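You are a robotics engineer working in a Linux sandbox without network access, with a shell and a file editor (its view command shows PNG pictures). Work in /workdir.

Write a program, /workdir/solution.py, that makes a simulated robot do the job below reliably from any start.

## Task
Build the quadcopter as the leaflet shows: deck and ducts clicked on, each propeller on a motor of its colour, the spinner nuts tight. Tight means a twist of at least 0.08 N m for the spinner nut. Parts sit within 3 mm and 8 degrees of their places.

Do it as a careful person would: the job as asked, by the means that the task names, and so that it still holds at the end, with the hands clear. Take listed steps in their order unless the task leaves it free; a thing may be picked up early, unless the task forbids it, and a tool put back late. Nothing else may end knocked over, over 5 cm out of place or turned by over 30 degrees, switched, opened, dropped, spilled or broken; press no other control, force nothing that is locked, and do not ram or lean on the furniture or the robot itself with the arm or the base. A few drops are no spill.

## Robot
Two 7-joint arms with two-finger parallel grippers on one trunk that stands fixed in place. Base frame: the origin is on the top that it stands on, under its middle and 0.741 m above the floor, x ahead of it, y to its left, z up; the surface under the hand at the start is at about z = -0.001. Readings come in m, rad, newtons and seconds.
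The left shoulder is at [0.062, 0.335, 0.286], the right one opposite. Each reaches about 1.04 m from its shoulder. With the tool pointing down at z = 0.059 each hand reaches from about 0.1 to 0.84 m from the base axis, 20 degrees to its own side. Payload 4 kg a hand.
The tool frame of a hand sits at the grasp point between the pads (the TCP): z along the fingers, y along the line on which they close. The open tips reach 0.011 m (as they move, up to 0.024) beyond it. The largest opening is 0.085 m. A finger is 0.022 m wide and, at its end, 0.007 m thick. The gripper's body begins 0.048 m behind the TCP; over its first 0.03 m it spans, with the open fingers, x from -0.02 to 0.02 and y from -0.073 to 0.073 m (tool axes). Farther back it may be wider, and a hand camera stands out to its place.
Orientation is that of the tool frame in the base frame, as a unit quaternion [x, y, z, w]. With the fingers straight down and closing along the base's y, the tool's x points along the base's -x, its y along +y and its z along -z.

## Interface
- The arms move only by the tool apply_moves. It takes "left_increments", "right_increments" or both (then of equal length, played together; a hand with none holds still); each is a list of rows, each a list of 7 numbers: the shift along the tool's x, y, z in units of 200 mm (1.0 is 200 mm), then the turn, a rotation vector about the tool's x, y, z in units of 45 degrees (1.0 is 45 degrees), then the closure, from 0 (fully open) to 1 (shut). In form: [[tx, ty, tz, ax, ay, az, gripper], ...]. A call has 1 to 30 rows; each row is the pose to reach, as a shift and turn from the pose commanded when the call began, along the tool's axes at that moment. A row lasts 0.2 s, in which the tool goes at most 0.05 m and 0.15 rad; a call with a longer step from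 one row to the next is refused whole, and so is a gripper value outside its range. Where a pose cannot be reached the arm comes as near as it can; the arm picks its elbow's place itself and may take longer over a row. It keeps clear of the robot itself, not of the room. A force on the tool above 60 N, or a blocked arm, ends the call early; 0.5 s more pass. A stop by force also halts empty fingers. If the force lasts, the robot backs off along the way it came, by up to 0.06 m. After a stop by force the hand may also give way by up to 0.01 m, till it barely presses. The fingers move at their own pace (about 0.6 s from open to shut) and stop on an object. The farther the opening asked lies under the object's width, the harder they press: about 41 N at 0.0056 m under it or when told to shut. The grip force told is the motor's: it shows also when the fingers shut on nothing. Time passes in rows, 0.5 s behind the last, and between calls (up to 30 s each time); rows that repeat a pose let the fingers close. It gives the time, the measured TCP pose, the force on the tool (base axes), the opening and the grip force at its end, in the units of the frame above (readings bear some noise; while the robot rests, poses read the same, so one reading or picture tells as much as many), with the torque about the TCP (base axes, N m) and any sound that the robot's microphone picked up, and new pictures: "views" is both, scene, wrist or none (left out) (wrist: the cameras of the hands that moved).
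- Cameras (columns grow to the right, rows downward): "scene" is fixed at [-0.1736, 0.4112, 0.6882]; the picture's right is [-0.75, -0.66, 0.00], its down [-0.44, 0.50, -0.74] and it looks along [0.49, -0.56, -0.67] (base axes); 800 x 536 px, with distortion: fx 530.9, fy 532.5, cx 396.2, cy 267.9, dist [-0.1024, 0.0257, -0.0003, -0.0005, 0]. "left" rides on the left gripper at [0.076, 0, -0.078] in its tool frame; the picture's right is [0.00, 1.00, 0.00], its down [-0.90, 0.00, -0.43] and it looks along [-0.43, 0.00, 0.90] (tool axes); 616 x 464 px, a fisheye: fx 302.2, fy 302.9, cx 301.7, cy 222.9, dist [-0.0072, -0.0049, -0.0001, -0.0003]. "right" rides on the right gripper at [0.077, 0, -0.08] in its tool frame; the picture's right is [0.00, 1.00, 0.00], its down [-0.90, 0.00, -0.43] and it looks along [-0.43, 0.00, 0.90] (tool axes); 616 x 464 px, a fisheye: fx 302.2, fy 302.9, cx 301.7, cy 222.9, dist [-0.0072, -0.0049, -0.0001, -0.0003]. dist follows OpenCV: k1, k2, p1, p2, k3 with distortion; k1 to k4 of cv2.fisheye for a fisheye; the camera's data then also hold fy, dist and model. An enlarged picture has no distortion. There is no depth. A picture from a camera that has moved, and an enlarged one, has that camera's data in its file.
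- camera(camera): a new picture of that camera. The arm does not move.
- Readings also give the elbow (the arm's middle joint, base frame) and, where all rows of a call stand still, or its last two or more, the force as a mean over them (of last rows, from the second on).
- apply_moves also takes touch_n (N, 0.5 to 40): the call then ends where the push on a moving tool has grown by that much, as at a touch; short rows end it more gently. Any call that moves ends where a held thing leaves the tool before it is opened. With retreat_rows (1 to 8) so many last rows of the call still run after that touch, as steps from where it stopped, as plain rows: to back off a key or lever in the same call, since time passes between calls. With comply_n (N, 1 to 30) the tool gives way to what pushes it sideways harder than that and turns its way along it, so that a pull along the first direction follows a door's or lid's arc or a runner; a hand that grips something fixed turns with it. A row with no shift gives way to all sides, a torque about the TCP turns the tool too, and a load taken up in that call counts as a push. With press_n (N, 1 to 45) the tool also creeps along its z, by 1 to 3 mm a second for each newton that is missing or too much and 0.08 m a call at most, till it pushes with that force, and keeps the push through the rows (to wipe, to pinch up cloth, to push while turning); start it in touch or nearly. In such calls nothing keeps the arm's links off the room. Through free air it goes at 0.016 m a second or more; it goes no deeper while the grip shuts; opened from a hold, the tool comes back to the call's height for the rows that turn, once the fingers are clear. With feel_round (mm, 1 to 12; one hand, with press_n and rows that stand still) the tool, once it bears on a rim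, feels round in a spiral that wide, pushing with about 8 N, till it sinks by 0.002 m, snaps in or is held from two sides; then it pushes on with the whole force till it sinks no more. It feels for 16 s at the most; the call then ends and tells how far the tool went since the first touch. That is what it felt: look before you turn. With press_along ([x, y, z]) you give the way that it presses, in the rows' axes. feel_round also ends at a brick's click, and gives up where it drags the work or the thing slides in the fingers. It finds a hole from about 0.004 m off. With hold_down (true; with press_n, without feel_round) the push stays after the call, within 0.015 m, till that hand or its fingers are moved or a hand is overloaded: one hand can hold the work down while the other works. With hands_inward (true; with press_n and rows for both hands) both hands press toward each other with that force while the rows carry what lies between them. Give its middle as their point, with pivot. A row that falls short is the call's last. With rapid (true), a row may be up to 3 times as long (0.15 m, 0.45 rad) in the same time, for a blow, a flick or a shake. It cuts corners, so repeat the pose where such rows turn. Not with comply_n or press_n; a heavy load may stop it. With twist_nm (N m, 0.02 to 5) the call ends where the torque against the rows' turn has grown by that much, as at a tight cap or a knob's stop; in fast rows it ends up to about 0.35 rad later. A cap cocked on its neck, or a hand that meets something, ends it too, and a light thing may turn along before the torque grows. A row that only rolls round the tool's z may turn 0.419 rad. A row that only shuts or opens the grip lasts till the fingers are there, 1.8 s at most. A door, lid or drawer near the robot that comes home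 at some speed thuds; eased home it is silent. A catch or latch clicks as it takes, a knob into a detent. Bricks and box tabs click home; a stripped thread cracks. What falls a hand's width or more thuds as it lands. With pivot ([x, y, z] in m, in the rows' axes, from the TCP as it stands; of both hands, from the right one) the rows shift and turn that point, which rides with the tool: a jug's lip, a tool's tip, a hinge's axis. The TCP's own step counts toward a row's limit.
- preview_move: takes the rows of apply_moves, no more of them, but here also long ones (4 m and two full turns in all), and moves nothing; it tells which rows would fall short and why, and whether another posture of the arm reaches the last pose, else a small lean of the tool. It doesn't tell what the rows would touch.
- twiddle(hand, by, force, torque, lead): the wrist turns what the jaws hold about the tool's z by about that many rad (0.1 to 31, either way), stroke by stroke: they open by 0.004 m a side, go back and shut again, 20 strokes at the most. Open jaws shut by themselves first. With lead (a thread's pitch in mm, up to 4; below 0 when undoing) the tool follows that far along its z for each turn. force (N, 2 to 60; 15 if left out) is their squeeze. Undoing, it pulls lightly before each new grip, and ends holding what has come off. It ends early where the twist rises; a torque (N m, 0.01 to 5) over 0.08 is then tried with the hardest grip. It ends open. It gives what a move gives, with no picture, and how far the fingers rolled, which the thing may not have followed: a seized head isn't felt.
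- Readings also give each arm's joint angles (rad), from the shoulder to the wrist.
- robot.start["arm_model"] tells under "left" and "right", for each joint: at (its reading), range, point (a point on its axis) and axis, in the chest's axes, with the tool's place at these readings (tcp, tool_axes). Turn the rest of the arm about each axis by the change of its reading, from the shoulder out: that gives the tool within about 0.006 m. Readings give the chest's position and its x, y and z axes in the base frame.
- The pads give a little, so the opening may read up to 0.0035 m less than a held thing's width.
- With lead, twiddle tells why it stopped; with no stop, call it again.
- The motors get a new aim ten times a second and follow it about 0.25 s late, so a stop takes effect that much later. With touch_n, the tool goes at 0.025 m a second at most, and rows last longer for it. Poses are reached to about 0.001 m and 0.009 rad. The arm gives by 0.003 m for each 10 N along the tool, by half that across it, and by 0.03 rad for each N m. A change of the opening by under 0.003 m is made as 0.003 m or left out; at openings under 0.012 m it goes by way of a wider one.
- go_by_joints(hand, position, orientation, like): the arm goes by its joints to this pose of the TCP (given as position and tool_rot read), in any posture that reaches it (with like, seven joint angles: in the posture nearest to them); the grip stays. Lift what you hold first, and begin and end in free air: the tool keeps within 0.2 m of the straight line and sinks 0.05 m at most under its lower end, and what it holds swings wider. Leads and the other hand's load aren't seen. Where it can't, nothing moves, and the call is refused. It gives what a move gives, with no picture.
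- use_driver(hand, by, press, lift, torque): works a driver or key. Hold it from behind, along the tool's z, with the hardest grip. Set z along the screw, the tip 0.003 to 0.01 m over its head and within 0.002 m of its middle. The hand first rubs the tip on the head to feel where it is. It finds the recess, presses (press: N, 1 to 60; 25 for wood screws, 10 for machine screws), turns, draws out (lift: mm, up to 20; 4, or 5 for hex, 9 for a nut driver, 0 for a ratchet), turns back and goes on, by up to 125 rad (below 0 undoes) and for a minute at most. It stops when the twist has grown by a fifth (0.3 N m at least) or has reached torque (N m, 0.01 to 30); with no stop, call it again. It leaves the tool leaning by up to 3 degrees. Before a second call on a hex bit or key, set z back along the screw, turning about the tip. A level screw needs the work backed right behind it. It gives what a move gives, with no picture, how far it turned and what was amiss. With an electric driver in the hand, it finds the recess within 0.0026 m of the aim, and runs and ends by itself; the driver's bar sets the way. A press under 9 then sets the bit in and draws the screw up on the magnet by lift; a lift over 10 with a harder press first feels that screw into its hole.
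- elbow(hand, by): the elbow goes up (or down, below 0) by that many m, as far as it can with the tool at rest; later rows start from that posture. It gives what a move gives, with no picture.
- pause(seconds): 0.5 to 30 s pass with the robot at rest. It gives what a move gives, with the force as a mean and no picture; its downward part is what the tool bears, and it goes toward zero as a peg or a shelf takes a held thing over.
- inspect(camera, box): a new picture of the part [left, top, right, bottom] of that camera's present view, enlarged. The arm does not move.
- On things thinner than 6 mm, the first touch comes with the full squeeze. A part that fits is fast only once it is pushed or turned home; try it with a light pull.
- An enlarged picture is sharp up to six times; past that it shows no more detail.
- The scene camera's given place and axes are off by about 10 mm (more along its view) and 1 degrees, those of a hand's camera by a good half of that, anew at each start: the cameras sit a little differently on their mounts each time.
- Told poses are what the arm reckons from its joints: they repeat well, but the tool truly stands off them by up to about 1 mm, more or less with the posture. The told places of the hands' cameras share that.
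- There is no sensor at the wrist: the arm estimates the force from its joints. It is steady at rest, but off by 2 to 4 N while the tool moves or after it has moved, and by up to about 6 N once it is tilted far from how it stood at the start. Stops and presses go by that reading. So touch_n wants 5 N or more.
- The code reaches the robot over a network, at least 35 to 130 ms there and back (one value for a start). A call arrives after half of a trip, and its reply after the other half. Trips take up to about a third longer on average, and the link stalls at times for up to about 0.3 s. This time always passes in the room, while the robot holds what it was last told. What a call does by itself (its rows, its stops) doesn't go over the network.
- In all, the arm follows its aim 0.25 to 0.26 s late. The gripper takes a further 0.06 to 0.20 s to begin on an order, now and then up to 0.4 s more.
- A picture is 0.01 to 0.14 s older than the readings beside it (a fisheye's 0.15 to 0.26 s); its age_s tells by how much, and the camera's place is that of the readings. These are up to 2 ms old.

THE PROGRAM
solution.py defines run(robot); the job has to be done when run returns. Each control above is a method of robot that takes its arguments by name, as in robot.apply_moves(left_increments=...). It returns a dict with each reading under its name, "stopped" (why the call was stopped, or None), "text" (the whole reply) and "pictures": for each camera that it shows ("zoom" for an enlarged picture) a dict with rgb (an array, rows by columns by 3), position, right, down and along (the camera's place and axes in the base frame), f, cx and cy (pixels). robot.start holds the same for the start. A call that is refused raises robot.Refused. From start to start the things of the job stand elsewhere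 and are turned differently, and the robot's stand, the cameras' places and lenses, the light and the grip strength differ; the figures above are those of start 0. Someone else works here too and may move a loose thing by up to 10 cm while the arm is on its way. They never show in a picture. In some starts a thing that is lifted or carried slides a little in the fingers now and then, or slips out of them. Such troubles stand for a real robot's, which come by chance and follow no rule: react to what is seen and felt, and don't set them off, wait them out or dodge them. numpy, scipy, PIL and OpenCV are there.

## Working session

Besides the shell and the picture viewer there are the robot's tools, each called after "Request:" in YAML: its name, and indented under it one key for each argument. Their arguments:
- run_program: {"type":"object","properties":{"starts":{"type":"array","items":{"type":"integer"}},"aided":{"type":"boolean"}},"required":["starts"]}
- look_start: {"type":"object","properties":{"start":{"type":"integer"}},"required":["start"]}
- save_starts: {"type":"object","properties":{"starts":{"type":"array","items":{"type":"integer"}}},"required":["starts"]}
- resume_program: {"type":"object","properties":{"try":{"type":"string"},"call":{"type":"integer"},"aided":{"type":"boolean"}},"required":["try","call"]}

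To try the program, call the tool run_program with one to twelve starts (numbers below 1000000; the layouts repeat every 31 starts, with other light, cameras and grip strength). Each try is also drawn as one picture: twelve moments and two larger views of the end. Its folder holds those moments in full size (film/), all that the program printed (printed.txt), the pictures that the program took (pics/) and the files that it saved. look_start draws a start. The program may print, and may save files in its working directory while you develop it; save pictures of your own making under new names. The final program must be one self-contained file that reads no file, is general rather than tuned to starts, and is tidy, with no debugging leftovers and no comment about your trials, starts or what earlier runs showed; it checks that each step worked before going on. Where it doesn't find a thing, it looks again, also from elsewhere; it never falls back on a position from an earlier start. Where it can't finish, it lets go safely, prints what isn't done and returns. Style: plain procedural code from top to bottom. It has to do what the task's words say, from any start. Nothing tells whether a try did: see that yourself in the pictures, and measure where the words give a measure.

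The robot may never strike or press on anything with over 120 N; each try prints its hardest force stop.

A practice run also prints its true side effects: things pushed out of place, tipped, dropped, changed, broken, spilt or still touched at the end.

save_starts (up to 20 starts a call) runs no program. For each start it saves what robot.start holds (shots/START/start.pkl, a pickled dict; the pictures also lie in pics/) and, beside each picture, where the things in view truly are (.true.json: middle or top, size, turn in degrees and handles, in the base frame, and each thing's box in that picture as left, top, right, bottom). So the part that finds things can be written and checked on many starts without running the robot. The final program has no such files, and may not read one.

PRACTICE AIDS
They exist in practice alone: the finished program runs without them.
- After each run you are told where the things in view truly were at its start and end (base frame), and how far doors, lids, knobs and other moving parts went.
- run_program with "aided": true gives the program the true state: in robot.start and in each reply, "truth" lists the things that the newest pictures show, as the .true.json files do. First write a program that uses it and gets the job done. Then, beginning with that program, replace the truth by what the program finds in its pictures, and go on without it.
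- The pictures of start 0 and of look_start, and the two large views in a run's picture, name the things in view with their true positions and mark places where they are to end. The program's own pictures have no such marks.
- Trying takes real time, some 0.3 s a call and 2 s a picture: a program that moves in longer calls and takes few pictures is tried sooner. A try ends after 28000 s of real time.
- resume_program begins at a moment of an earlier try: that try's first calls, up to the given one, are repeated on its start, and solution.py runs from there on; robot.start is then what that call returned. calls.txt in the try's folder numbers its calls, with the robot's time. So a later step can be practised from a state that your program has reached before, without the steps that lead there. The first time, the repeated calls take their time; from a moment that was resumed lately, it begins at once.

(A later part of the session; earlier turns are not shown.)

```bash
cd /workdir && cat src/a_head.py src/b_shapes.py src/c_parts.py
```

```text
"""Builds the quadcopter of the leaflet with two arms.

Every part has a small solid model. A part is found by its colour, measured by fitting the model's
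edges to enlarged pictures, measured again in the hand, set on the frame and checked there.
Lengths are in mm and angles in rad; a pose is a 4 x 4 matrix.
"""
import itertools

import cv2
import numpy as np
from scipy import ndimage
from scipy.optimize import least_squares
from scipy.spatial.transform import Rotation

PI = np.pi
DEG = PI / 180
X, Y, Z = np.eye(3)
HANDS = ("left", "right")


# ---------------------------------------------------------------- poses

def unit(v):
    return v / (np.linalg.norm(v, axis=-1, keepdims=True) + 1e-12)


def shift(x=0.0, y=0.0, z=0.0):
    pose = np.eye(4)
    pose[:3, 3] = x, y, z
    return pose


def turn(rotvec):
    pose = np.eye(4)
    pose[:3, :3] = cv2.Rodrigues(np.asarray(rotvec, float))[0]
    return pose


def inverse(pose):
    back = np.eye(4)
    back[:3, :3] = pose[:3, :3].T
    back[:3, 3] = -pose[:3, :3].T @ pose[:3, 3]
    return back


def apply(pose, points):
    return np.asarray(points, float) @ pose[:3, :3].T + pose[:3, 3]


def rotvec_of(pose):
    return Rotation.from_matrix(pose[:3, :3]).as_rotvec()


def yaw_of(pose):
    return np.arctan2(pose[1, 0], pose[0, 0])


def wrap(angle, period=2 * PI):
    return (angle + period / 2) % period - period / 2


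def angle_between(a, b):
    return np.arccos(np.clip(unit(a) @ unit(b), -1, 1))


def gap(a, b):
    """The distance and the angle between two poses."""
    return np.linalg.norm(a[:3, 3] - b[:3, 3]), np.linalg.norm(rotvec_of(inverse(a) @ b))


def nudged(pose, motion):
    """The pose shifted by motion[:3] and turned about its origin by motion[3:], in base axes."""
    moved = turn(motion[3:]) @ pose
    moved[:3, 3] = pose[:3, 3] + motion[:3]
    return moved


# ---------------------------------------------------------------- solid models

def new_model():
    return {"solids": [], "edges": [], "limbs": [], "patches": []}


def outline(sx, sy, corner, pitch):
    """Points round a rectangle with rounded corners, and their outward normals."""
    points, normals = [], []
    core = np.array([sx / 2 - corner, sy / 2 - corner, 0])
    arc = max(3, round(corner * PI / 2 / pitch)) if corner > 1.3 else 0
    for k in range(4):
        normal = np.round([np.cos(k * PI / 2), np.sin(k * PI / 2), 0])
        along = np.cross(Z, normal)
        count = int(2 * abs(core @ along) / pitch + 0.3)
        for t in (np.arange(count) + 0.5) / max(count, 1) * 2 - 1:
            points.append(core * (normal + t * along) + corner * normal)
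            normals.append(normal)
        for a in (k + (np.arange(arc) + 0.5) / max(arc, 1)) * PI / 2:
            normals.append(np.array([np.cos(a), np.sin(a), 0]))
            points.append(core * (normal + along) + corner * normals[-1])
    return np.array(points), np.array(normals)


def add_edge(model, at, point, side_a, side_b, fillet=0.0):
    """One sample of the edge between two faces with the normals side_a and side_b."""
    core = apply(at, point - fillet * (side_a + side_b))
    model["edges"].append(np.r_[core, at[:3, :3] @ side_a, at[:3, :3] @ side_b, fillet])


def add_loop(model, at, sx, sy, corner, z, up=1, out=1, fillet=0.0, pitch=2.5):
    for point, normal in zip(*outline(sx, sy, corner, pitch)):
        add_edge(model, at, point + z * Z, up * Z, out * normal, fillet)


def add_limb(model, at, centre, radius, slope=0.0):
    """A ring of a smooth surface: it adds to the outline wherever the view grazes it."""
    for side in (-1, 1):
        model["limbs"].append(np.r_[apply(at, centre), at[:3, 2], radius, slope, side])


def add_solid(model, at, sx, sy, corner, z0, z1, wall=1e3):
    model["solids"].append((inverse(at), sx / 2 - corner, sy / 2 - corner, corner, z0, z1, wall))


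def add_patch(model, at, point, normal, colour):
    model["patches"].append(np.r_[apply(at, point), at[:3, :3] @ normal, COLOURS.index(colour)])


def add_prism(model, at, sx, sy, corner, z0, z1, colour=None, wall=1e3, fillet=0.0, pitch=2.5):
    """An upright prism with rounded corners; with a wall it is hollow."""
    add_solid(model, at, sx, sy, corner, z0 + 0.6 * fillet, z1 - 0.6 * fillet, wall)
    for z, up in ((z0, -1), (z1, 1)):
        add_loop(model, at, sx, sy, corner, z, up, 1, fillet, pitch)
        if wall < sx:
            add_loop(model, at, sx - 2 * wall, sy - 2 * wall, max(corner - wall, 0), z, up, -1, 0, pitch)
    count = int((z1 - z0 - 2 * fillet) / min(pitch, 2.5) + 0.3)
    levels = z0 + fillet + (np.arange(count) + 0.5) / max(count, 1) * (z1 - z0 - 2 * fillet)
    for i, j in itertools.product((-1, 1), repeat=2) if sx > 2 * corner else [(0, 0)]:
        for z in levels:
            add_limb(model, at, [i * (sx / 2 - corner), j * (sy / 2 - corner), z], corner)
    if colour:
        for point, normal in zip(*outline(sx, sy, corner, 2 * pitch)):
            add_patch(model, at, point + (z0 + z1) / 2 * Z, normal, colour)
            add_patch(model, at, point + z1 * Z - min(wall / 2, 1.5, sx / 8) * normal, Z, colour)
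            if wall < sx:
                add_patch(model, at, point + (z0 + z1) / 2 * Z - wall * normal, -normal, colour)


def add_round(model, at, diameter, z0, z1, colour=None, **more):
    add_prism(model, at, diameter, diameter, diameter / 2, z0, z1, colour, **more)


def finished(model):
    for key, width in (("edges", 10), ("limbs", 9), ("patches", 7)):
        model[key] = np.array(model[key]).reshape(-1, width)
    return model


def hidden(points, eye, bodies):
    """Which points are covered, seen from the eye, by the bodies (pairs of model and pose)."""
    covered = np.zeros(len(points), bool)
    steps = np.linspace(0, 1, 9)
    for model, pose in bodies:
        local = apply(inverse(pose), np.vstack([points, eye]))
        for at, hx, hy, corner, z0, z1, wall in model["solids"]:
            p = apply(at, local)
            p, ray = p[:-1], p[-1] - p[:-1]
            ends = (np.array([[z0], [z1]]) - p[:, 2]) / (ray[:, 2] + 1e-9)
            t0, t1 = np.clip(ends.min(0), 0, 1), np.clip(ends.max(0), 0, 1)
            t = t0[:, None] + (t1 - t0)[:, None] * steps
            dx = np.abs(p[:, :1] + t * ray[:, :1]) - hx
            dy = np.abs(p[:, 1:2] + t * ray[:, 1:2]) - hy
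            depth = corner - np.hypot(np.maximum(dx, 0), np.maximum(dy, 0)) - np.minimum(np.maximum(dx, dy), 0)
            covered |= (t1 > t0) & (depth.max(1) > 0) & (depth.min(1) < wall)
    return covered


def all_contours(model, eye):
    """Every contour sample in the model's axes: place, normal across the view, way out, and if it faces the eye."""
    edges, limbs = model["edges"], model["limbs"]
    core, a, b, fillet = edges[:, :3], edges[:, 3:6], edges[:, 6:9], edges[:, 9:]
    ray = unit(eye - core)
    facing_a, facing_b = (a * ray).sum(1), (b * ray).sum(1)
    normal = unit(np.cross(np.cross(a, b), ray))
    normal *= np.where((normal * (a + b)).sum(1) < 0, -1, 1)[:, None]
    crease = (facing_a > 0) & (facing_b > 0)
    out = np.where(crease[:, None], unit(a + b), normal)
    facing = (np.maximum(facing_a, facing_b) > 0) & ~(crease & (np.minimum(facing_a, facing_b) < 0.1))
    centre, axis, radius, slope, side = limbs[:, :3], limbs[:, 3:6], limbs[:, 6:7], limbs[:, 7:8], limbs[:, 8:]
    height = ((eye - centre) * axis).sum(1, keepdims=True)
    across = eye - centre - height * axis
    cos = (radius - slope * height) / (np.linalg.norm(across, axis=1, keepdims=True) + 1e-9)
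    sin = side * np.sqrt(np.clip(1 - cos ** 2, 0, 1))
    radial = cos * unit(across) + sin * np.cross(axis, unit(across))
    limb_normal = unit(radial + slope * axis)
    return (np.vstack([core + fillet * out, centre + radius * radial]), np.vstack([normal, limb_normal]),
            np.vstack([out, limb_normal]), np.r_[facing, np.abs(cos[:, 0]) < 0.9])


def contours(model, pose, view, others=()):
    """The contour samples that a view can see, and their normals, in the base frame."""
    eye = view["pose"][:3, 3]
    points, normals, out, facing = all_contours(model, apply(inverse(pose), eye))
    probes = apply(pose, (points + 0.25 * out)[facing])
    points, normals = apply(pose, points[facing]), normals[facing] @ pose[:3, :3].T
    seen = in_picture(view, project(view, points), 6)
    seen &= ~hidden(probes + 0.5 * unit(eye - probes), eye, [(model, pose), *others, *view["bodies"]])
    return points[seen], normals[seen]


# ---------------------------------------------------------------- the kit

HUES = {"red": (-15, 30, 0.55), "orange": (38, 70, 0.9), "yellow": (72, 98, 0.85), "green": (108, 140, 0.6),
        "board": (128, 168, 0.28), "teal": (166, 205, 0.3), "blue": (208, 265, 0.3)}
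COLOURS = [*HUES, "grey", "wood"]
WOOD = np.array([0.19, -0.38])
HERE = np.eye(4)
MOTORS = [(68, 50, "orange"), (-68, 50, "green"), (-68, -50, "orange"), (68, -50, "green")]


def frame_model():
    model = new_model()
    add_prism(model, shift(0, -4), 44, 124, 3, 9, 12, "grey", fillet=1.0, pitch=5)
    for x, y, colour in MOTORS:
        at, i, j = shift(x, y), np.sign(x), np.sign(y)
        add_round(model, at, 34, 9, 12, fillet=1.0, pitch=5)
        add_prism(model, at @ turn(Z * np.arctan2(32 * j, 50 * i)) @ shift(-35), 50, 14.8, 0, 9, 12, fillet=1.0, pitch=5)
        add_round(model, at, 21.9, 12, 24.8, colour)
        add_solid(model, at, 18.4, 18.4, 9.2, 24.8, 27.1)
        add_loop(model, at, 18.5, 18.5, 9.25, 27.1)
        for point in outline(12, 12, 6, 3)[0]:
            add_patch(model, at, point + 27.1 * Z, Z, colour)
        add_solid(model, at, 4.6, 4.6, 2.3, 27.1, 42.3)
        add_loop(model, at, 4.8, 4.8, 2.4, 43.0, fillet=1.4)
        for z in (37, 38, 39, 40, 41):
            add_limb(model, at, z * Z, 2.45)
        add_round(model, shift(15 * i, 4 + 34 * j), 6.3, 12, 37.9, "blue")
        add_round(model, shift(15 * i, 4 + 34 * j), 3.8, 37.9, 42.7)
        add_round(model, shift(15.25 * i, 4 + 15.25 * j), 6.2, 12, 15.6, "red")
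        add_round(model, shift(15.25 * i, 4 + 15.25 * j), 2.8, 15.6, 22.7)
    add_tray(model, shift(0, -52), 20, 17, 12, 12, 19.7)
    return finished(model)


def add_tray(model, at, sx, sy, base, floor, top):
    """Four walls with a lead-in round a pocket of sx by sy."""
    add_solid(model, at, sx + 6.2, sy + 6.2, 0, base - 1, floor)
    add_solid(model, at, sx + 6.2, sy + 6.2, 0, floor, top - 1.25, 3.1)
    add_solid(model, at, sx + 6.2, sy + 6.2, 0, floor, top, 1.5)
    add_loop(model, at, sx + 6.2, sy + 6.2, 0, top)
    add_loop(model, at, sx + 6.2, sy + 6.2, 0, base + 0.3, -1)
    add_loop(model, at, sx, sy, 0, top - 1.25, 1, -1)
    add_loop(model, at, sx, sy, 0, floor + 0.3, -1, -1)


def camera_model():
    model = new_model()
    add_prism(model, HERE, 18.9, 16, 1, 0, 28, "yellow", fillet=1.0, pitch=1.5)
    add_round(model, shift(0, 0, 19) @ turn(X * PI / 2), 13.3, 8, 19, "grey", pitch=2)
    return finished(model)


def board_model():
    model = new_model()
    add_prism(model, HERE, 38, 38, 3.2, 0, 1.9, "board", pitch=2)
    add_solid(model, HERE, 21.5, 22, 0, 1.9, 6.7)
    add_loop(model, HERE, 21.8, 22, 0, 2.2, -1)
    for i, j in itertools.product((-1, 1), repeat=2):
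        add_loop(model, shift(15.25 * i, 15.25 * j), 3.8, 3.8, 1.9, 1.9, 1, -1)
        for z in (4, 6, 8, 10, 12):
            add_limb(model, HERE, [10.3 * i, 10.6 * j, z], 0.45)
    for x in (-10, -6, -2, 2, 6, 10):
        add_solid(model, shift(x), 1.4, 22, 0, 6.7, 14.1)
        add_loop(model, shift(x), 1.4, 22, 0, 14.1, pitch=4.5)
        add_patch(model, shift(x), 14.1 * Z, Z, "grey")
    return finished(model)


def deck_model():
    model = new_model()
    add_prism(model, HERE, 42.1, 80.1, 3.3, 0, 2.5, "grey")
    add_tray(model, HERE, 31, 53, 2.5, 4.2, 13.75)
    for i, j in itertools.product((-1, 1), repeat=2):
        add_loop(model, shift(15 * i, 34 * j), 4.6, 4.6, 2.3, 2.5, 1, -1)
    for point in outline(34, 56, 0, 6)[0]:
        add_patch(model, HERE, point + 13.75 * Z, Z, "grey")
    return finished(model)


def battery_model():
    model = new_model()
    add_prism(model, HERE, 30.1, 52, 1.75, 0, 28, fillet=1.75)
    for j in (-1, 1):
        for x in range(-12, 13, 3):
            add_edge(model, HERE, np.array([x, 11.7 * j, 28.1]), Z, j * Y)
        for a, y in itertools.product((-9, 0, 9), (15, 22)):
            add_patch(model, HERE, [a, j * y, 28], Z, "red")
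            add_patch(model, HERE, [a, j * 26, y - 4], j * Y, "red")
            for i in (-1, 1):
                add_patch(model, HERE, [15 * i, j * y, 14 + a], i * X, "red")
        for a in (-9, 0, 9):
            add_patch(model, HERE, [a, 9 * j, 28], Z, "grey")
            add_patch(model, HERE, [15 * j, a, 20], j * X, "grey")
    return finished(model)


def duct_model():
    model = new_model()
    add_solid(model, HERE, 84, 84, 42, 0, 12, 1.9)
    add_solid(model, HERE, 85, 85, 42.5, 12, 22, 1.2)
    add_solid(model, HERE, 87, 87, 43.5, 22, 26.5, 1.2)
    add_loop(model, HERE, 88, 88, 44, 26.9, pitch=3.5)
    add_loop(model, HERE, 80, 80, 40, 0, -1, -1, pitch=3.5)
    add_loop(model, HERE, 84, 84, 42, 0, -1, pitch=3.5)
    add_round(model, HERE, 30, 0, 6.6, "teal", wall=3.65, pitch=2)
    for point, normal in zip(*outline(86, 86, 43, 10)):
        add_patch(model, HERE, point + 26.9 * Z, Z, "teal")
        add_patch(model, HERE, point + 14 * Z - 2 * normal, -normal, "teal")
    for k in range(4):
        add_prism(model, turn(Z * k * PI / 2) @ shift(27.5), 26, 6, 0, 0.2, 3.4, "teal", pitch=3)
    return finished(model)


def propeller_model(colour, twist):
    model = new_model()
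    add_round(model, HERE, 13.95, 0, 8.3, colour, pitch=1.2)
    add_loop(model, HERE, 5.1, 5.1, 2.55, 8.3, 1, -1, pitch=1)
    for k in range(2):
        at = turn(Z * k * PI) @ shift(21.3, 0, 4.1) @ turn(X * twist)
        add_solid(model, at, 33, 10, 5, -0.5, 0)
        for a in np.arange(-130, 131, 10) * DEG:
            add_edge(model, at, np.array([17 * np.cos(a), 6.75 * np.sin(a), 0]), Z,
                     unit(np.array([6.75 * np.cos(a), 17 * np.sin(a), 0])))
        for x, y in itertools.product((-9, -3, 3, 9, 13), (-2.5, 2.5)):
            add_patch(model, at, [x, y, 0.3], Z, colour)
    return finished(model)


def nut_model():
    model = new_model()
    add_round(model, HERE, 16.35, 0, 12, pitch=1.2)
    add_loop(model, HERE, 5.2, 5.2, 2.6, 0, -1, -1)
    for a in np.arange(6, 84, 7) * DEG:
        add_limb(model, HERE, (12 + 9.45 * np.sin(a)) * Z, 7.55 * np.cos(a), 0.8 * np.tan(a))
    for diameter, top in ((14, 14.5), (11.5, 17.5), (7, 20)):
        add_solid(model, HERE, diameter, diameter, diameter / 2, 12, top)
    for normal in outline(8, 8, 4, 2)[1]:
        for radius, z, slope in ((8.2, 3, 0), (8.2, 9, 0), (7.2, 15, 0.3), (5.2, 19, 0.9)):
            add_patch(model, HERE, radius * normal + z * Z, unit(normal + slope * Z), "grey")
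    return finished(model)


def grip(axis, width, centre, span, floor, ledge=False):
    """Two opposite faces to hold: their middle, half extent (across, up), and the lowest place for the finger tips.

    The floor always counts where the part has a ledge there, and otherwise only when it is set into its seat.
    """
    return {"axis": axis, "width": width, "centre": np.array(centre, float), "span": span, "floor": floor, "ledge": ledge}


def kind(title, model, count, symmetry, radius, height, colour, area, grips, rests=(), lead=0.0, slant=0, press=None):
    """Radius and height bound the part; area is that of its colour from above; lead is how far it sinks into its
    seat; slant is how far the hand may lean (degrees) while seating it; rests are the ways it can lie."""
    return {"title": title, "model": model, "count": count, "symmetry": symmetry, "radius": radius, "height": height,
            "colour": colour, "area": area, "grips": grips, "rests": [HERE, *rests], "lead": lead, "slant": slant,
            "press": press}


def lying(rotvec, height, middle):
    return shift(0, 0, height) @ turn(rotvec) @ shift(0, 0, -middle)


KINDS = {
    "frame": kind("frame", frame_model(), 1, 1, 102, 44, None, None, [grip(X, 44, (0, 0, 10), (8, 2), 4)]),
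    "camera": kind("camera", camera_model(), 1, 1, 20, 28, "yellow", (200, 1500),
                   [grip(X, 19, (0, 0, 19), (7, 7), 11), grip(Y, 27.5, (0, -5.7, 19), (4, 4), 11)],
                   [lying(Y * PI / 2, 9.5, 14), lying(-Y * PI / 2, 9.5, 14), lying(-X * PI / 2, 8, 14), lying(Y * PI, 14, 14)],
                   lead=8, slant=30),
    "board": kind("flight board", board_model(), 1, 2, 26, 14, "board", (500, 2000),
                  [grip(X, 21.6, (0, 0, 9), (10, 4), 5, True), grip(Y, 22, (0, 0, 9), (10, 4), 5, True)], lead=7, slant=20),
    "deck": kind("deck", deck_model(), 1, 2, 45, 14, "grey", (2000, 5500),
                 [grip(X, 37.2, (0, 0, 9), (10, 4), 3.8, True), grip(Y, 59.2, (0, 0, 9), (10, 4), 3.8, True)],
                 lead=5, press=(13, 4.4)),
    "battery": kind("battery", battery_model(), 1, 2, 30, 28, "red", (900, 4200),
                    [grip(X, 30, (0, 0, 19), (9, 7), 14.5), grip(Y, 52, (0, 0, 19), (9, 7), 14.5)],
                    [lying(Y * PI / 2, 15, 14), lying(X * PI / 2, 26, 14)], lead=9.5, slant=20),
    "duct": kind("duct", duct_model(), 4, 4, 44, 27, "teal", None,
                 [grip(way, 4, 40.5 * way + 16 * Z, (3, 8), 6) for way in outline(8, 8, 4, 2)[1][1::3]], lead=15, press=(36, 3.4)),
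    "orange": kind("orange propeller", propeller_model("orange", 16.7 * DEG), 2, 2, 38, 8.3, "orange", (480, 1300),
                   [grip(Y, 14, (0, 0, 4.5), (2, 3), 1.3)], [shift(0, 0, 16.1)], lead=16.5, slant=40),
    "green": kind("green propeller", propeller_model("green", -16.7 * DEG), 2, 2, 38, 8.3, "green", (480, 1300),
                  [grip(Y, 14, (0, 0, 4.5), (2, 3), 1.3)], [shift(0, 0, 16.1)], lead=16.5, slant=40),
    "nut": kind("spinner nut", nut_model(), 4, 12, 12, 21.4, "grey", (70, 650),
                [grip(axis, 16.3, (0, 0, 6), (1.5, 5.5), 3) for axis in outline(8, 8, 4, 2)[1][:6] @ turn(Z * PI / 12)[:3, :3]],
                [lying(Y * PI / 2, 8.15, 10.7)], lead=8),
}
```

```bash
cd /workdir && cat src/d_vision.py src/e_arms.py
```

```text
# ---------------------------------------------------------------- pictures

def project(view, points):
    local = (points - view["pose"][:3, 3]) @ view["pose"][:3, :3]
    x, y, z = local[..., 0], local[..., 1], local[..., 2]
    if view.get("model") == "fisheye":
        r = np.hypot(x, y) + 1e-9
        theta = np.arctan2(r, z)
        scale = theta * np.polyval([*view["dist"][::-1], 1], np.minimum(theta, 1.5) ** 2) / r
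    else:
        scale = 1 / np.maximum(z, 1e-3)
    return np.stack([view["cx"] + view["f"] * x * scale, view["cy"] + view.get("fy", view["f"]) * y * scale], -1)


def in_picture(view, pixels, margin=0):
    rows, columns = view["rgb"].shape[:2]
    return ((pixels >= margin) & (pixels <= np.array([columns, rows]) - 1 - margin)).all(-1)


def sample(image, pixels):
    """The image at a two-dimensional array of pixels."""
    return cv2.remap(image, np.clip(pixels, -9, 9999).astype(np.float32), None, cv2.INTER_LINEAR,
                     borderMode=cv2.BORDER_REPLICATE)


def edge_offsets(view, points, normals, reach):
    """How far along its normal each contour sample finds an edge, and how clear that edge is (0 to 1)."""
    rays = points - view["pose"][:3, 3]
    pixel = np.median(np.linalg.norm(rays, axis=1)) / view["f"]
    step = max(0.7 * pixel, reach / 12)
    count = int(np.ceil(reach / step)) + 3
    offsets = np.arange(-count, count + 1) * step
    image = cv2.GaussianBlur(view["rgb"].astype(np.float32), (0, 0), max(0.8, 0.7 * step / pixel))
    line = points[:, None] + offsets[None, :, None] * normals[:, None]
    along = np.cross(normals, unit(rays))[:, None]
    profile = sum(sample(image, project(view, line + k * along)) for k in (-0.3, 0, 0.3)) / 3 + 14
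    change = (profile[:, 2:] - profile[:, :-2]) / ndimage.uniform_filter1d(profile, 15, axis=1)[:, 1:-1]
    light = change.mean(2, keepdims=True)
    strength = np.sqrt(light[..., 0] ** 2 + 3 * ((change - light) ** 2).sum(2))
    before, middle, after, offsets = strength[:, :-2], strength[:, 1:-1], strength[:, 2:], offsets[2:-2]
    clear = middle ** 2 / (middle ** 2 + 0.06 ** 2) * (middle > before) * (middle >= after)
    best = np.arange(len(points)), (clear * np.sqrt(middle) * np.exp(-(offsets / reach) ** 2)).argmax(1)
    fine = 0.5 * (before - after)[best] / np.minimum((before + after - 2 * middle)[best], -1e-6)
    return offsets[best[1]] + step * np.clip(fine, -0.5, 0.5), clear[best]


def chroma(rgb):
    level = np.log(cv2.GaussianBlur(rgb.astype(np.float32), (0, 0), 0.9) + 4)
    return level[..., [0, 2]] - level[..., [1]]


def colour_cast(rgb):
    """How far a camera's colours are off, judged by the wooden top that fills most of its picture."""
    values = chroma(rgb)[rgb.max(2) > 45]
    wood = WOOD
    for radius in (0.2, 0.15, 0.1, 0.1):
        near = values[np.linalg.norm(values - wood, axis=1) < radius]
        wood = np.median(near, 0) if len(near) else wood
    return wood - WOOD


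def colour_mask(view, colour):
    if "masks" not in view:
        a, b = np.moveaxis(chroma(view["rgb"]) - np.float32(view["cast"]), 2, 0)
        hue, depth = (np.degrees(np.arctan2(-b, a)) + 60) % 360 - 60, np.hypot(a, b)
        warm, stray = 0.45 * a - 0.89 * b, np.abs(0.89 * a + 0.45 * b)
        lit = cv2.blur(view["rgb"].max(2), (3, 3)) > 16
        masks = {name: lit & (hue > low) & (hue < high) & (depth > least) for name, (low, high, least) in HUES.items()}
        masks["grey"] = (warm < 0.26) & (depth < 0.33)
        masks["wood"] = lit & (warm > 0.29) & (warm < 0.85) & (stray < 0.14)
        view["masks"] = {name: mask.astype(np.uint8) * 255 for name, mask in masks.items()}
    return view["masks"][colour]


def visible_patches(model, pose, view, others=()):
    eye = view["pose"][:3, 3]
    points, normals = apply(pose, model["patches"][:, :3]), model["patches"][:, 3:6] @ pose[:3, :3].T
    seen = ((unit(eye - points) * normals).sum(1) > 0.35) & (normals[:, 2] > -0.2) & in_picture(view, project(view, points))
    seen[seen] = ~hidden((points + 0.5 * normals)[seen], eye, [(model, pose), *others, *view["bodies"]])
    return points[seen], model["patches"][seen, 6].astype(int)


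def colour_match(view, points, colours):
    """The share of the patches that show their colour; points holds one row of places for each trial."""
    total = np.zeros(len(points))
    for index in set(colours):
        total += sample(colour_mask(view, COLOURS[index]), project(view, points[:, colours == index])).sum(1) / 255
    return total / max(len(colours), 1)


def edge_directions(view, blur):
    """A picture of the edges' doubled direction, widened by blur pixels so that near misses still score."""
    level = cv2.GaussianBlur(np.log(view["rgb"].astype(np.float32) + 14), (0, 0), blur)
    light = level.mean(2, keepdims=True)
    level = 0.58 * light + 1.7 * (level - light)
    gx, gy = (cv2.Sobel(level, -1, *order) * (2.5 * blur / 8) for order in ((1, 0), (0, 1)))
    xx, yy, xy = (gx * gx).sum(2), (gy * gy).sum(2), (gx * gy).sum(2)
    peak = cv2.dilate(xx + yy, np.ones((2 * int(2 * blur) + 1,) * 2, np.uint8))
    return (np.stack([xx - yy, 2 * xy], -1) / (np.sqrt(peak * (xx + yy)) + 0.12 ** 2)[..., None]).astype(np.float32)


def search(model, guesses, view, reach, step, axes=(X, Y), others=(), keep=3):
    """Slides each guess over a grid along two axes and returns the poses that suit the picture best."""
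    pixel = np.linalg.norm(guesses[0][:3, 3] - view["pose"][:3, 3]) / view["f"]
    directions = edge_directions(view, max(1.0, 0.55 * step / pixel))
    ticks = np.arange(-np.ceil(reach / step), np.ceil(reach / step) + 1) * step
    grid = np.array([a * axes[0] + b * axes[1] for a in ticks for b in ticks if np.hypot(a, b) <= reach + step])[:, None]
    found = []
    for guess in guesses:
        points, normals = contours(model, guess, view, others)
        if len(points) < 12:
            continue
        stride = len(points) // 160 + 1
        points, normals = points[::stride], normals[::stride]
        nx, ny = unit(project(view, points + normals) - project(view, points)).T
        seen = sample(directions, project(view, points + grid))
        score = np.maximum(seen[..., 0] * (nx * nx - ny * ny) + seen[..., 1] * 2 * nx * ny, 0).mean(1)
        patches, colours = visible_patches(model, guess, view, others)
        score += 0.6 * colour_match(view, patches + grid, colours)
        found.append((score.max(), shift(*grid[score.argmax(), 0]) @ guess))
    best = []
    for _, pose in sorted(found, key=lambda entry: -entry[0]):
        if all(gap(pose, other)[0] > 4 or gap(pose, other)[1] > 20 * DEG for other in best):
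            best.append(pose)
        if len(best) == keep:
            break
    return best


def fit(model, pose, views, spread, axes=HERE, others=(), reaches=(1.5, 0.9, 0.55, 0.35)):
    """Draws the model onto the edges in the views. Spread is how far (mm, then degrees) it is expected to move.

    Returns the pose, the shares of the edges and of the colours that agree, and what the pictures alone tell.
    """
    first = pose
    basis = np.kron(np.eye(2), axes[:3, :3])
    prior = basis @ np.diag((np.array(spread) * [1, 1, 1, DEG, DEG, DEG]) ** -2.0) @ basis.T
    for reach in reaches:
        rows, offsets, clear, scales = [], [], [], []
        for view in views:
            points, normals = contours(model, pose, view, others)
            if len(points) >= 12:
                pixel = np.median(np.linalg.norm(points - view["pose"][:3, 3], axis=1)) / view["f"]
                offset, clarity = edge_offsets(view, points, normals, max(reach, 2.2 * pixel))
                rows.append(np.hstack([normals, np.cross(points - pose[:3, 3], normals)]))
                offsets.append(offset)
                clear.append(clarity)
                scales.append(np.full(len(points), max(reach, 2.2 * pixel)))
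        if not rows:
            return {"pose": first, "edges": 0.0, "colours": 0.0, "score": 0.0, "certainty": np.zeros((6, 6))}
        rows, offsets, clear, scales = np.vstack(rows), np.hstack(offsets), np.hstack(clear), np.hstack(scales)
        back = np.r_[first[:3, 3] - pose[:3, 3], rotvec_of(first @ inverse(pose))]
        motion = np.zeros(6)
        for softness in (1, 0.7, 0.5, 0.4, 0.4, 0.4):
            weights = clear / (1 + ((offsets - rows @ motion) / (softness * scales)) ** 2) ** 2 / (0.12 + 0.25 * scales) ** 2
            certainty = rows.T @ (rows * weights[:, None])
            motion = np.linalg.solve(certainty + prior, rows.T @ (weights * offsets) + prior @ back)
        pose = nudged(pose, motion)
    edges = np.mean((clear > 0.3) * np.exp(-((offsets - rows @ motion) / (0.8 * scales)) ** 2))
    patches = [(view, *visible_patches(model, pose, view, others)) for view in views]
    agreeing = sum(len(colours) * colour_match(view, points[None], colours)[0] for view, points, colours in patches)
    colours = agreeing / max(1, sum(len(entry[2]) for entry in patches))
    return {"pose": pose, "edges": edges, "colours": colours, "score": edges * min(1.0, 0.3 + colours), "certainty": certainty}


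def best_fit(model, poses, views, spread, **more):
    fits = [fit(model, pose, views, spread, **more) for pose in poses]
    return max(fits, key=lambda result: result["score"], default={"score": 0.0, "edges": 0.0, "colours": 0.0})


# ---------------------------------------------------------------- what is known of the robot and the room

MAP_CORNER, MAP_SHAPE, CELL = np.array([-200.0, -1000.0]), (300, 440), 4.0
world = {}


def note(reply):
    """Keeps the readings of a reply."""
    world["readings"].update({key: value for key, value in reply.items() if key != "pictures"})
    heard = [line for line in reply["text"].splitlines() if line.startswith("heard")]
    world["snapped"] |= any("snap" in line or "click" in line for line in heard)
    return reply


def reading(hand, name):
    return np.array(world["readings"][f"{hand}_{name}"], float)


def tool_pose(hand):
    return shift(*1000 * reading(hand, "position")) @ turn(Rotation.from_quat(reading(hand, "tool_rot")).as_rotvec())


def opening_of(hand):
    return 1000 * float(reading(hand, "opening"))


def joints_of(hand):
    return reading(hand, "joint angles")


def other_hand(hand):
    return "left" if hand == "right" else "right"


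def told_pose(picture):
    axes = Rotation.from_matrix(np.array([picture["right"], picture["down"], picture["along"]]).T)
    return shift(*1000 * np.array(picture["position"])) @ turn(axes.as_rotvec())


def set_up(robot):
    world.clear()
    world.update(robot=robot, readings={}, arms={}, things=[], views=[], fixtures=[], room=None, clutter=None, table=0.0,
                 snapped=False)
    note(robot.start)
    chest = shift(*1000 * np.array(robot.start["chest position"]))
    chest[:3, :3] = np.array(robot.start["chest axes"]).T
    for hand in HANDS:
        told, picture = robot.start["arm_model"][hand], robot.start["pictures"][hand]
        world["arms"][hand] = {
            "at": np.array(told["at"]), "range": np.array(told["range"]), "tool": tool_pose(hand), "aim": tool_pose(hand), "samples": 1,
            "points": apply(chest, 1000 * np.array(told["point"])), "axes": unit(np.array(told["axis"]) @ chest[:3, :3].T),
            "lens": picture, "mount": inverse(tool_pose(hand)) @ told_pose(picture), "error": np.eye(4),
            "cast": colour_cast(picture["rgb"]), "table": 0.0, "closure": 0.0, "load": None, "width": 0.0,
            "parked": False, "calibrated": False}
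        home = shift(290, 70, 340) @ pointing(0.3) if hand == "left" else shift(340, 80, 580) @ pointing(0.25, 0.35)
        world["arms"][hand]["home"] = posture(hand, shift(*shoulder_of(hand)[:2]) @ home)
    world["fixtures"].append((stand_model(), HERE, 8))


# ---------------------------------------------------------------- reach

def forward(hand, joints):
    """For rows of joint angles: the tool's poses, and a point on each joint's axis with that axis."""
    arm = world["arms"][hand]
    change = np.atleast_2d(joints) - arm["at"]
    steps = np.tile(np.eye(4), (len(change), 7, 1, 1))
    steps[..., :3, :3] = Rotation.from_rotvec((change[..., None] * arm["axes"]).reshape(-1, 3)).as_matrix().reshape(-1, 7, 3, 3)
    steps[..., :3, 3] = arm["points"] - np.einsum("nkij,kj->nki", steps[..., :3, :3], arm["points"])
    for k in range(1, 7):
        steps[:, k] = steps[:, k - 1] @ steps[:, k]
    points = np.einsum("nkij,kj->nki", steps[..., :3, :3], arm["points"]) + steps[..., :3, 3]
    return steps[:, 6] @ arm["tool"], points, np.einsum("nkij,kj->nki", steps[..., :3, :3], arm["axes"])


def shoulder_of(hand):
    points = world["arms"][hand]["points"]
    return np.r_[points[0, :2], points[1, 2]]


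def in_reach(hand, pose):
    wrist = apply(pose, -309.5 * Z) - shoulder_of(hand)
    return 262 < np.linalg.norm(wrist) < 722 and np.hypot(*wrist[:2]) > 150


def posture(hand, pose):
    """Joint angles with the elbow up that put the tool at the pose, or None."""
    if not in_reach(hand, pose):
        return None
    arm = world["arms"][hand]
    wrist = apply(pose, -309.5 * Z) - shoulder_of(hand)
    span, bearing = np.linalg.norm(wrist), np.arctan2(wrist[1], wrist[0])
    lean = np.arccos(wrist[2] / span) - np.arccos((421 ** 2 + span ** 2 - 314 ** 2) / (2 * 421 * span))
    bend = np.arccos((span ** 2 - 421 ** 2 - 314 ** 2) / (2 * 421 * 314))
    sense = np.sign(arm["axes"][0, 2])
    joints = np.array([sense * bearing, lean, 0, bend, 0, PI - lean - bend, sense * wrap(yaw_of(pose) - bearing)])
    dislike = np.array([0, 0, 1, 0, 0.08, 0, 0])
    for _ in range(30):
        tool, points, axes = (value[0] for value in forward(hand, joints))
        error = np.r_[(pose[:3, 3] - tool[:3, 3]) / 300, rotvec_of(pose @ inverse(tool))]
        jacobian = np.hstack([np.cross(axes, tool[:3, 3] - points) / 300, axes]).T
        step = np.linalg.solve(jacobian.T @ jacobian + 2e-4 * np.diag(dislike + 0.1), jacobian.T @ error - 2e-4 * dislike * joints)
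        joints = joints + step * min(1, 0.5 / (np.abs(step).max() + 1e-9))
        if np.abs(step).max() < 0.004:
            break
    joints[6] = wrap(joints[6])
    room = np.array([0.2, 0.05, 2.2, 0.04, 0.5, 0.06, 0.25])
    inside = (joints > arm["range"][:, 0] + room) & (joints < arm["range"][:, 1] - room)
    return joints if inside.all() and np.linalg.norm(error) < 0.01 else None


def pointing(yaw, tilt=0.0):
    """The tool pointing down with its camera toward yaw; a tilt above zero brings the camera on top."""
    return turn(Z * yaw) @ turn(X * PI) @ turn(Y * tilt)


# ---------------------------------------------------------------- keeping clear

def tip_reach(opening):
    """How far the finger tips stand beyond the TCP."""
    return np.sqrt(57.15 ** 2 - (opening / 2 - 5.4) ** 2) - 32.4


def hand_balls(opening):
    """Balls (x, y, z, radius) that fill the gripper in the tool's axes; fingers first."""
    half, tip, balls = opening / 2, tip_reach(opening), []
    for side in (-1, 1):
        balls += [(x, side * (half + y), tip - 1, 1) for x in (-10, -5, 0, 5, 10) for y in (1, 6)]
        balls += [(x, side * (half + 3.5), tip - z, 3.5) for x in (-7.5, 7.5) for z in (5, 11, 18, 26, 34)]
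        balls += [(0, side * (half + 6.5), tip - z, 6) for z in (10, 20, 30)]
    for side in (-1, 1):
        balls += [(x, side * (half + y), tip - z, 9) for x in (-7, 7) for y, z in ((9, 45), (25, 51))]
        balls += [(0, side * (half / 2 + 45), tip / 2 - 64, 15), (0, side * 58, -76, 16), (0, side * (half / 2 + 10), -58, 20)]
        balls += [(0, side * 25, -85, 22), (57, side * 30, -158, 22)]
    balls += [(-41, 0, -93, 20), (-41, 0, -112, 20), (83, 0, -97, 22), (55, 0, -114, 12), (57, 0, -158, 22)]
    return np.array(balls + [(0, 0, -z, 41) for z in (125, 160, 200, 240, 275)], float)


def arm_balls(hand, joints, opening):
    """For rows of joint angles: the centres of the balls that fill hand and arm, and their radii; the base last."""
    tools, points, axes = forward(hand, joints)
    balls = hand_balls(opening)
    centres, radii = [np.einsum("nij,kj->nki", tools[:, :3, :3], balls[:, :3]) + tools[:, None, :3, 3]], list(balls[:, 3])
    for joint, radius in ((5, 42), (3, 50), (1, 50)):
        centres += [points[:, [joint]] + side * 22 * axes[:, [joint]] for side in (-1, 1)]
        radii += [radius] * 2
        if joint > 1:
            centres += [points[:, [joint]] * (1 - t) + points[:, [joint - 2]] * t for t in np.arange(1, 7) / 7]
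            radii += [radius] * 6
    centres += [np.tile([*shoulder_of(hand)[:2], z], (len(tools), 1, 1)) for z in range(240, 0, -30)]
    return np.concatenate(centres, 1), np.array(radii + [49] * 8)


def distance_to(model, pose, points):
    local = apply(inverse(pose), points)
    nearest = np.full(len(points), 1e4)
    for at, hx, hy, corner, z0, z1, wall in model["solids"]:
        x, y, z = apply(at, local).T
        dx, dy, dz = np.abs(x) - hx, np.abs(y) - hy, np.maximum(z0 - z, z - z1)
        side = np.hypot(np.maximum(dx, 0), np.maximum(dy, 0)) + np.minimum(np.maximum(dx, dy), 0) - corner
        side = np.maximum(side, -side - wall)
        nearest = np.minimum(nearest, np.hypot(np.maximum(side, 0), np.maximum(dz, 0)) + np.minimum(np.maximum(side, dz), 0))
    return nearest


def stand_model():
    """The camera mast between the arms and the plates under them."""
    model = new_model()
    add_solid(model, HERE, 112, 112, 56, -20, 100)
    add_solid(model, shift(-30), 190, 64, 10, 60, 135)
    add_solid(model, shift(0, 0, 80) @ turn(-Y * 15 * DEG), 60, 60, 30, 0, 700)
    add_solid(model, shift(-130), 200, 200, 30, 700, 950)
    for hand in HANDS:
        add_solid(model, shift(*shoulder_of(hand)[:2]), 102, 102, 0, -20, 1)
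    return finished(model)


def middle_of(thing, pose=None):
    return apply(thing["pose"] if pose is None else pose, KINDS[thing["kind"]]["height"] / 2 * Z)


def clutter_distance(points):
    """The distance to whatever else stands on the table; its height is not known, so it counts as tall."""
    if world["clutter"] is None:
        return points[:, 2] - world["table"] - 135
    sideways = ndimage.map_coordinates(world["clutter"], ((points[:, :2] - MAP_CORNER) / CELL).T, order=1, mode="nearest")
    return np.maximum(sideways, points[:, 2] - world["table"] - 135)


def clearance(hand, joints, opening, load=None, ignore=(), berth=1.0, rival_joints=None):
    """For rows of joint angles: the room (mm) beyond the margins that arm, hand and load have. Below zero is too near.

    Berth is the margin of the fingers and the load to the parts; the load is a thing and its pose in the tool's axes.
    The other arm counts as parked unless its joint angles are given.
    """
    centres, radii = arm_balls(hand, joints, opening)
    base, centres, radii = centres[:, -10:], centres[:, :-12], radii[:-12]
    slack = np.where(radii > 41, 20.0, np.where(radii > 8, 3.0, 0.0))
    if load:
        rim = apply(load[1], KINDS[load[0]["kind"]]["model"]["edges"][::5, :3])
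        tools = forward(hand, joints)[0]
        centres = np.concatenate([np.einsum("nij,kj->nki", tools[:, :3, :3], rim) + tools[:, None, :3, 3], centres], 1)
        radii, slack = np.r_[np.zeros(len(rim)), radii], np.r_[np.zeros(len(rim)), slack]
    own = np.linalg.norm(centres[:, :, None] - base[:, None], axis=3).min(2) - 58 + np.where(radii > 42, 1e3, slack)
    points, sizes = centres.reshape(-1, 3), np.tile(radii + slack, len(centres))
    room = np.minimum(own.ravel(), points[:, 2] - world["arms"][hand]["table"] + 2 - berth)
    room = np.minimum(room, clutter_distance(points) - berth)
    for model, pose, margin in world["fixtures"]:
        room = np.minimum(room, distance_to(model, pose, points) - max(margin, min(berth, 8)))
    for thing in world["things"]:
        if not any(thing is skipped for skipped in ignore) and thing["state"] in ("loose", "seated"):
            near = np.linalg.norm(points - middle_of(thing), axis=1) < KINDS[thing["kind"]]["radius"] + sizes + berth + 30
            if near.any():
                room[near] = np.minimum(room[near], distance_to(KINDS[thing["kind"]]["model"], thing["pose"], points[near]) - berth)
    rival = other_hand(hand)
    theirs, their_radii = arm_balls(rival, world["arms"][rival]["home"] if rival_joints is None else rival_joints, opening_of(rival))
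    large = sizes > 5
    apart = np.linalg.norm(points[large, None] - theirs[0, their_radii > 5], axis=2) - their_radii[their_radii > 5]
    room[large] = np.minimum(room[large], apart.min(1) - 20)
    return (room - sizes).reshape(len(centres), -1).min(1)


def clear_posture(hand, pose, opening, load=None, ignore=(), berth=1.0):
    joints = posture(hand, pose)
    return joints if joints is not None and clearance(hand, joints, opening, load, ignore, berth)[0] >= 0 else None


def between(a, b, step=0.04):
    weights = np.array([1, 1, 0.6, 1, 0.5, 0.5, 0.25])
    return np.linspace(a, b, int(np.abs((b - a) * weights).max() / step) + 3)


def find_route(hand, goal):
    """Postures from the present one to the goal with a free straight way from each to the next, or None."""
    start, opening, load = joints_of(hand), opening_of(hand), world["arms"][hand]["load"]
    rival = joints_of(other_hand(hand))
    tight = np.minimum(clearance(hand, [start, goal], opening, load, berth=10, rival_joints=rival) - 1.5, 0)

    def free(a, b):
        path = between(a, b)
        ramp = np.clip(1.5 - np.arange(len(path)) / 5, 0, 1)
        least = np.minimum(tight[0] * ramp * (a is start), tight[1] * ramp[::-1] * (b is goal))
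        return (clearance(hand, path, opening, load, berth=10, rival_joints=rival) >= least).all()

    if free(start, goal):
        return [start, goal]
    ends, dice = forward(hand, [start, goal, (start + goal) / 2])[0], np.random.default_rng(0)
    vias = [shift(0, 0, z) @ end for z in (35, 80, 160) for end in ends]
    for k in range(120):
        aside = np.r_[dice.normal(0, 40 + k, 2), dice.uniform(20, 120 + 2 * k), 0, 0, dice.normal(0, 0.4)]
        end = ends[k % 3] if k % 2 else shift(*ends[k % 3][:3, 3]) @ pointing(yaw_of(ends[k % 3]))
        vias.append(nudged(end, aside))
    heads, tails = [[start]], [[goal]]
    for via in vias:
        joints = clear_posture(hand, via, opening, load, berth=10)
        if joints is None:
            continue
        head = next((way for way in heads[:8] if free(way[-1], joints)), None)
        tail = next((way for way in tails[:8] if free(joints, way[0])), None)
        if head and tail:
            return [*head, joints, *tail]
        if head:
            heads.append([*head, joints])
        if tail:
            tails.append([joints, *tail])
    return None


# ---------------------------------------------------------------- moving

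def track_aim(hand, aim=None):
    """Keeps up with the commanded pose, from which rows count; aim is where the last call should have left it.

    The joints move in steps, so the readings scatter round that pose and are averaged.
    """
    arm, told = world["arms"][hand], tool_pose(hand)
    if aim is None or gap(aim, told)[0] > 1.6 or gap(aim, told)[1] > 0.012:
        arm.update(aim=told, samples=0)
    else:
        arm["samples"] = min(arm["samples"] + 1, 3 if gap(aim, arm["aim"])[0] > 100 else 6)
        arm["aim"] = nudged(aim, np.r_[told[:3, 3] - aim[:3, 3], rotvec_of(told @ inverse(aim))] / arm["samples"])


def send(hand, poses, **options):
    """Takes the tool through the poses; the reply tells if it was stopped."""
    arm = world["arms"][hand]
    for first in range(0, len(poses), 30):
        part = poses[first:first + 30]
        steps = [inverse(arm["aim"]) @ pose for pose in part]
        rows = [np.r_[step[:3, 3] / 200, rotvec_of(step) / (PI / 4), arm["closure"]].tolist() for step in steps]
        reply = note(world["robot"].apply_moves(**{f"{hand}_increments": rows}, **options))
        track_aim(hand, None if reply["stopped"] or "press_n" in options else part[-1])
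        if reply["stopped"] or gap(tool_pose(hand), part[-1])[0] > 8 or gap(tool_pose(hand), part[-1])[1] > 0.03:
            break
    return reply


def glide(hand, pose, step=15.0, **options):
    """Goes to the pose in a straight line, by so many mm a row."""
    start = world["arms"][hand]["aim"]
    distance, angle = gap(start, pose)
    count = int(max(distance / step, angle / 0.1)) + 1
    motion = np.r_[pose[:3, 3] - start[:3, 3], rotvec_of(pose @ inverse(start))]
    return send(hand, [nudged(start, motion * (k + 1) / count) for k in range(count)] + [pose], **options)


def arrive(hand, pose, step=8.0):
    return not glide(hand, pose, step)["stopped"] and gap(tool_pose(hand), pose)[0] < 2


def set_opening(hand, opening):
    arm = world["arms"][hand]
    arm["closure"] = float(np.clip(1 - opening / 85.5, 0, 1))
    return send(hand, [arm["aim"]])


def adopt(hand, joints):
    """Lets the arm take up a posture by its joints."""
    pose = forward(hand, joints)[0][0]
    try:
        note(world["robot"].go_by_joints(hand=hand, position=(pose[:3, 3] / 1000).tolist(), like=joints.tolist(),
                                         orientation=Rotation.from_matrix(pose[:3, :3]).as_quat().tolist()))
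    except world["robot"].Refused:
        return
    track_aim(hand)


def travel(hand, pose):
    """Takes the tool to a pose in free air along a way that keeps clear of everything known."""
    world["arms"][hand]["parked"] = False
    goal = posture(hand, pose)
    for _ in range(3):
        route = None if goal is None else find_route(hand, goal)
        if route is None:
            return False
        poses = [world["arms"][hand]["aim"]]
        for tool in forward(hand, np.vstack([between(a, b, 0.004) for a, b in zip(route, route[1:])]))[0]:
            distance, angle = gap(poses[-1], tool)
            if distance > min(32, 10 * len(poses), 6 + 0.6 * gap(tool, pose)[0]) or angle > 0.105:
                poses.append(tool)
        if send(hand, poses[1:] + [pose] * 2)["stopped"]:
            return False
        distance, angle = gap(tool_pose(hand), pose)
        elbows = forward(hand, [goal, joints_of(hand)])[1][:, 3]
        astray = np.linalg.norm(elbows[0] - elbows[1]) > 60 or np.abs(joints_of(hand) - goal)[4:].max() > 0.9
        if distance < 25 and angle < 0.15 and astray:
            adopt(hand, goal)
        if distance < 4 and angle < 0.03:
            return True
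    return False


def park(hand):
    """Puts an arm where it is out of the other one's way."""
    arm = world["arms"][hand]
    if not arm["parked"]:
        arm["parked"] = travel(hand, forward(hand, arm["home"])[0][0])
    return arm["parked"]
```

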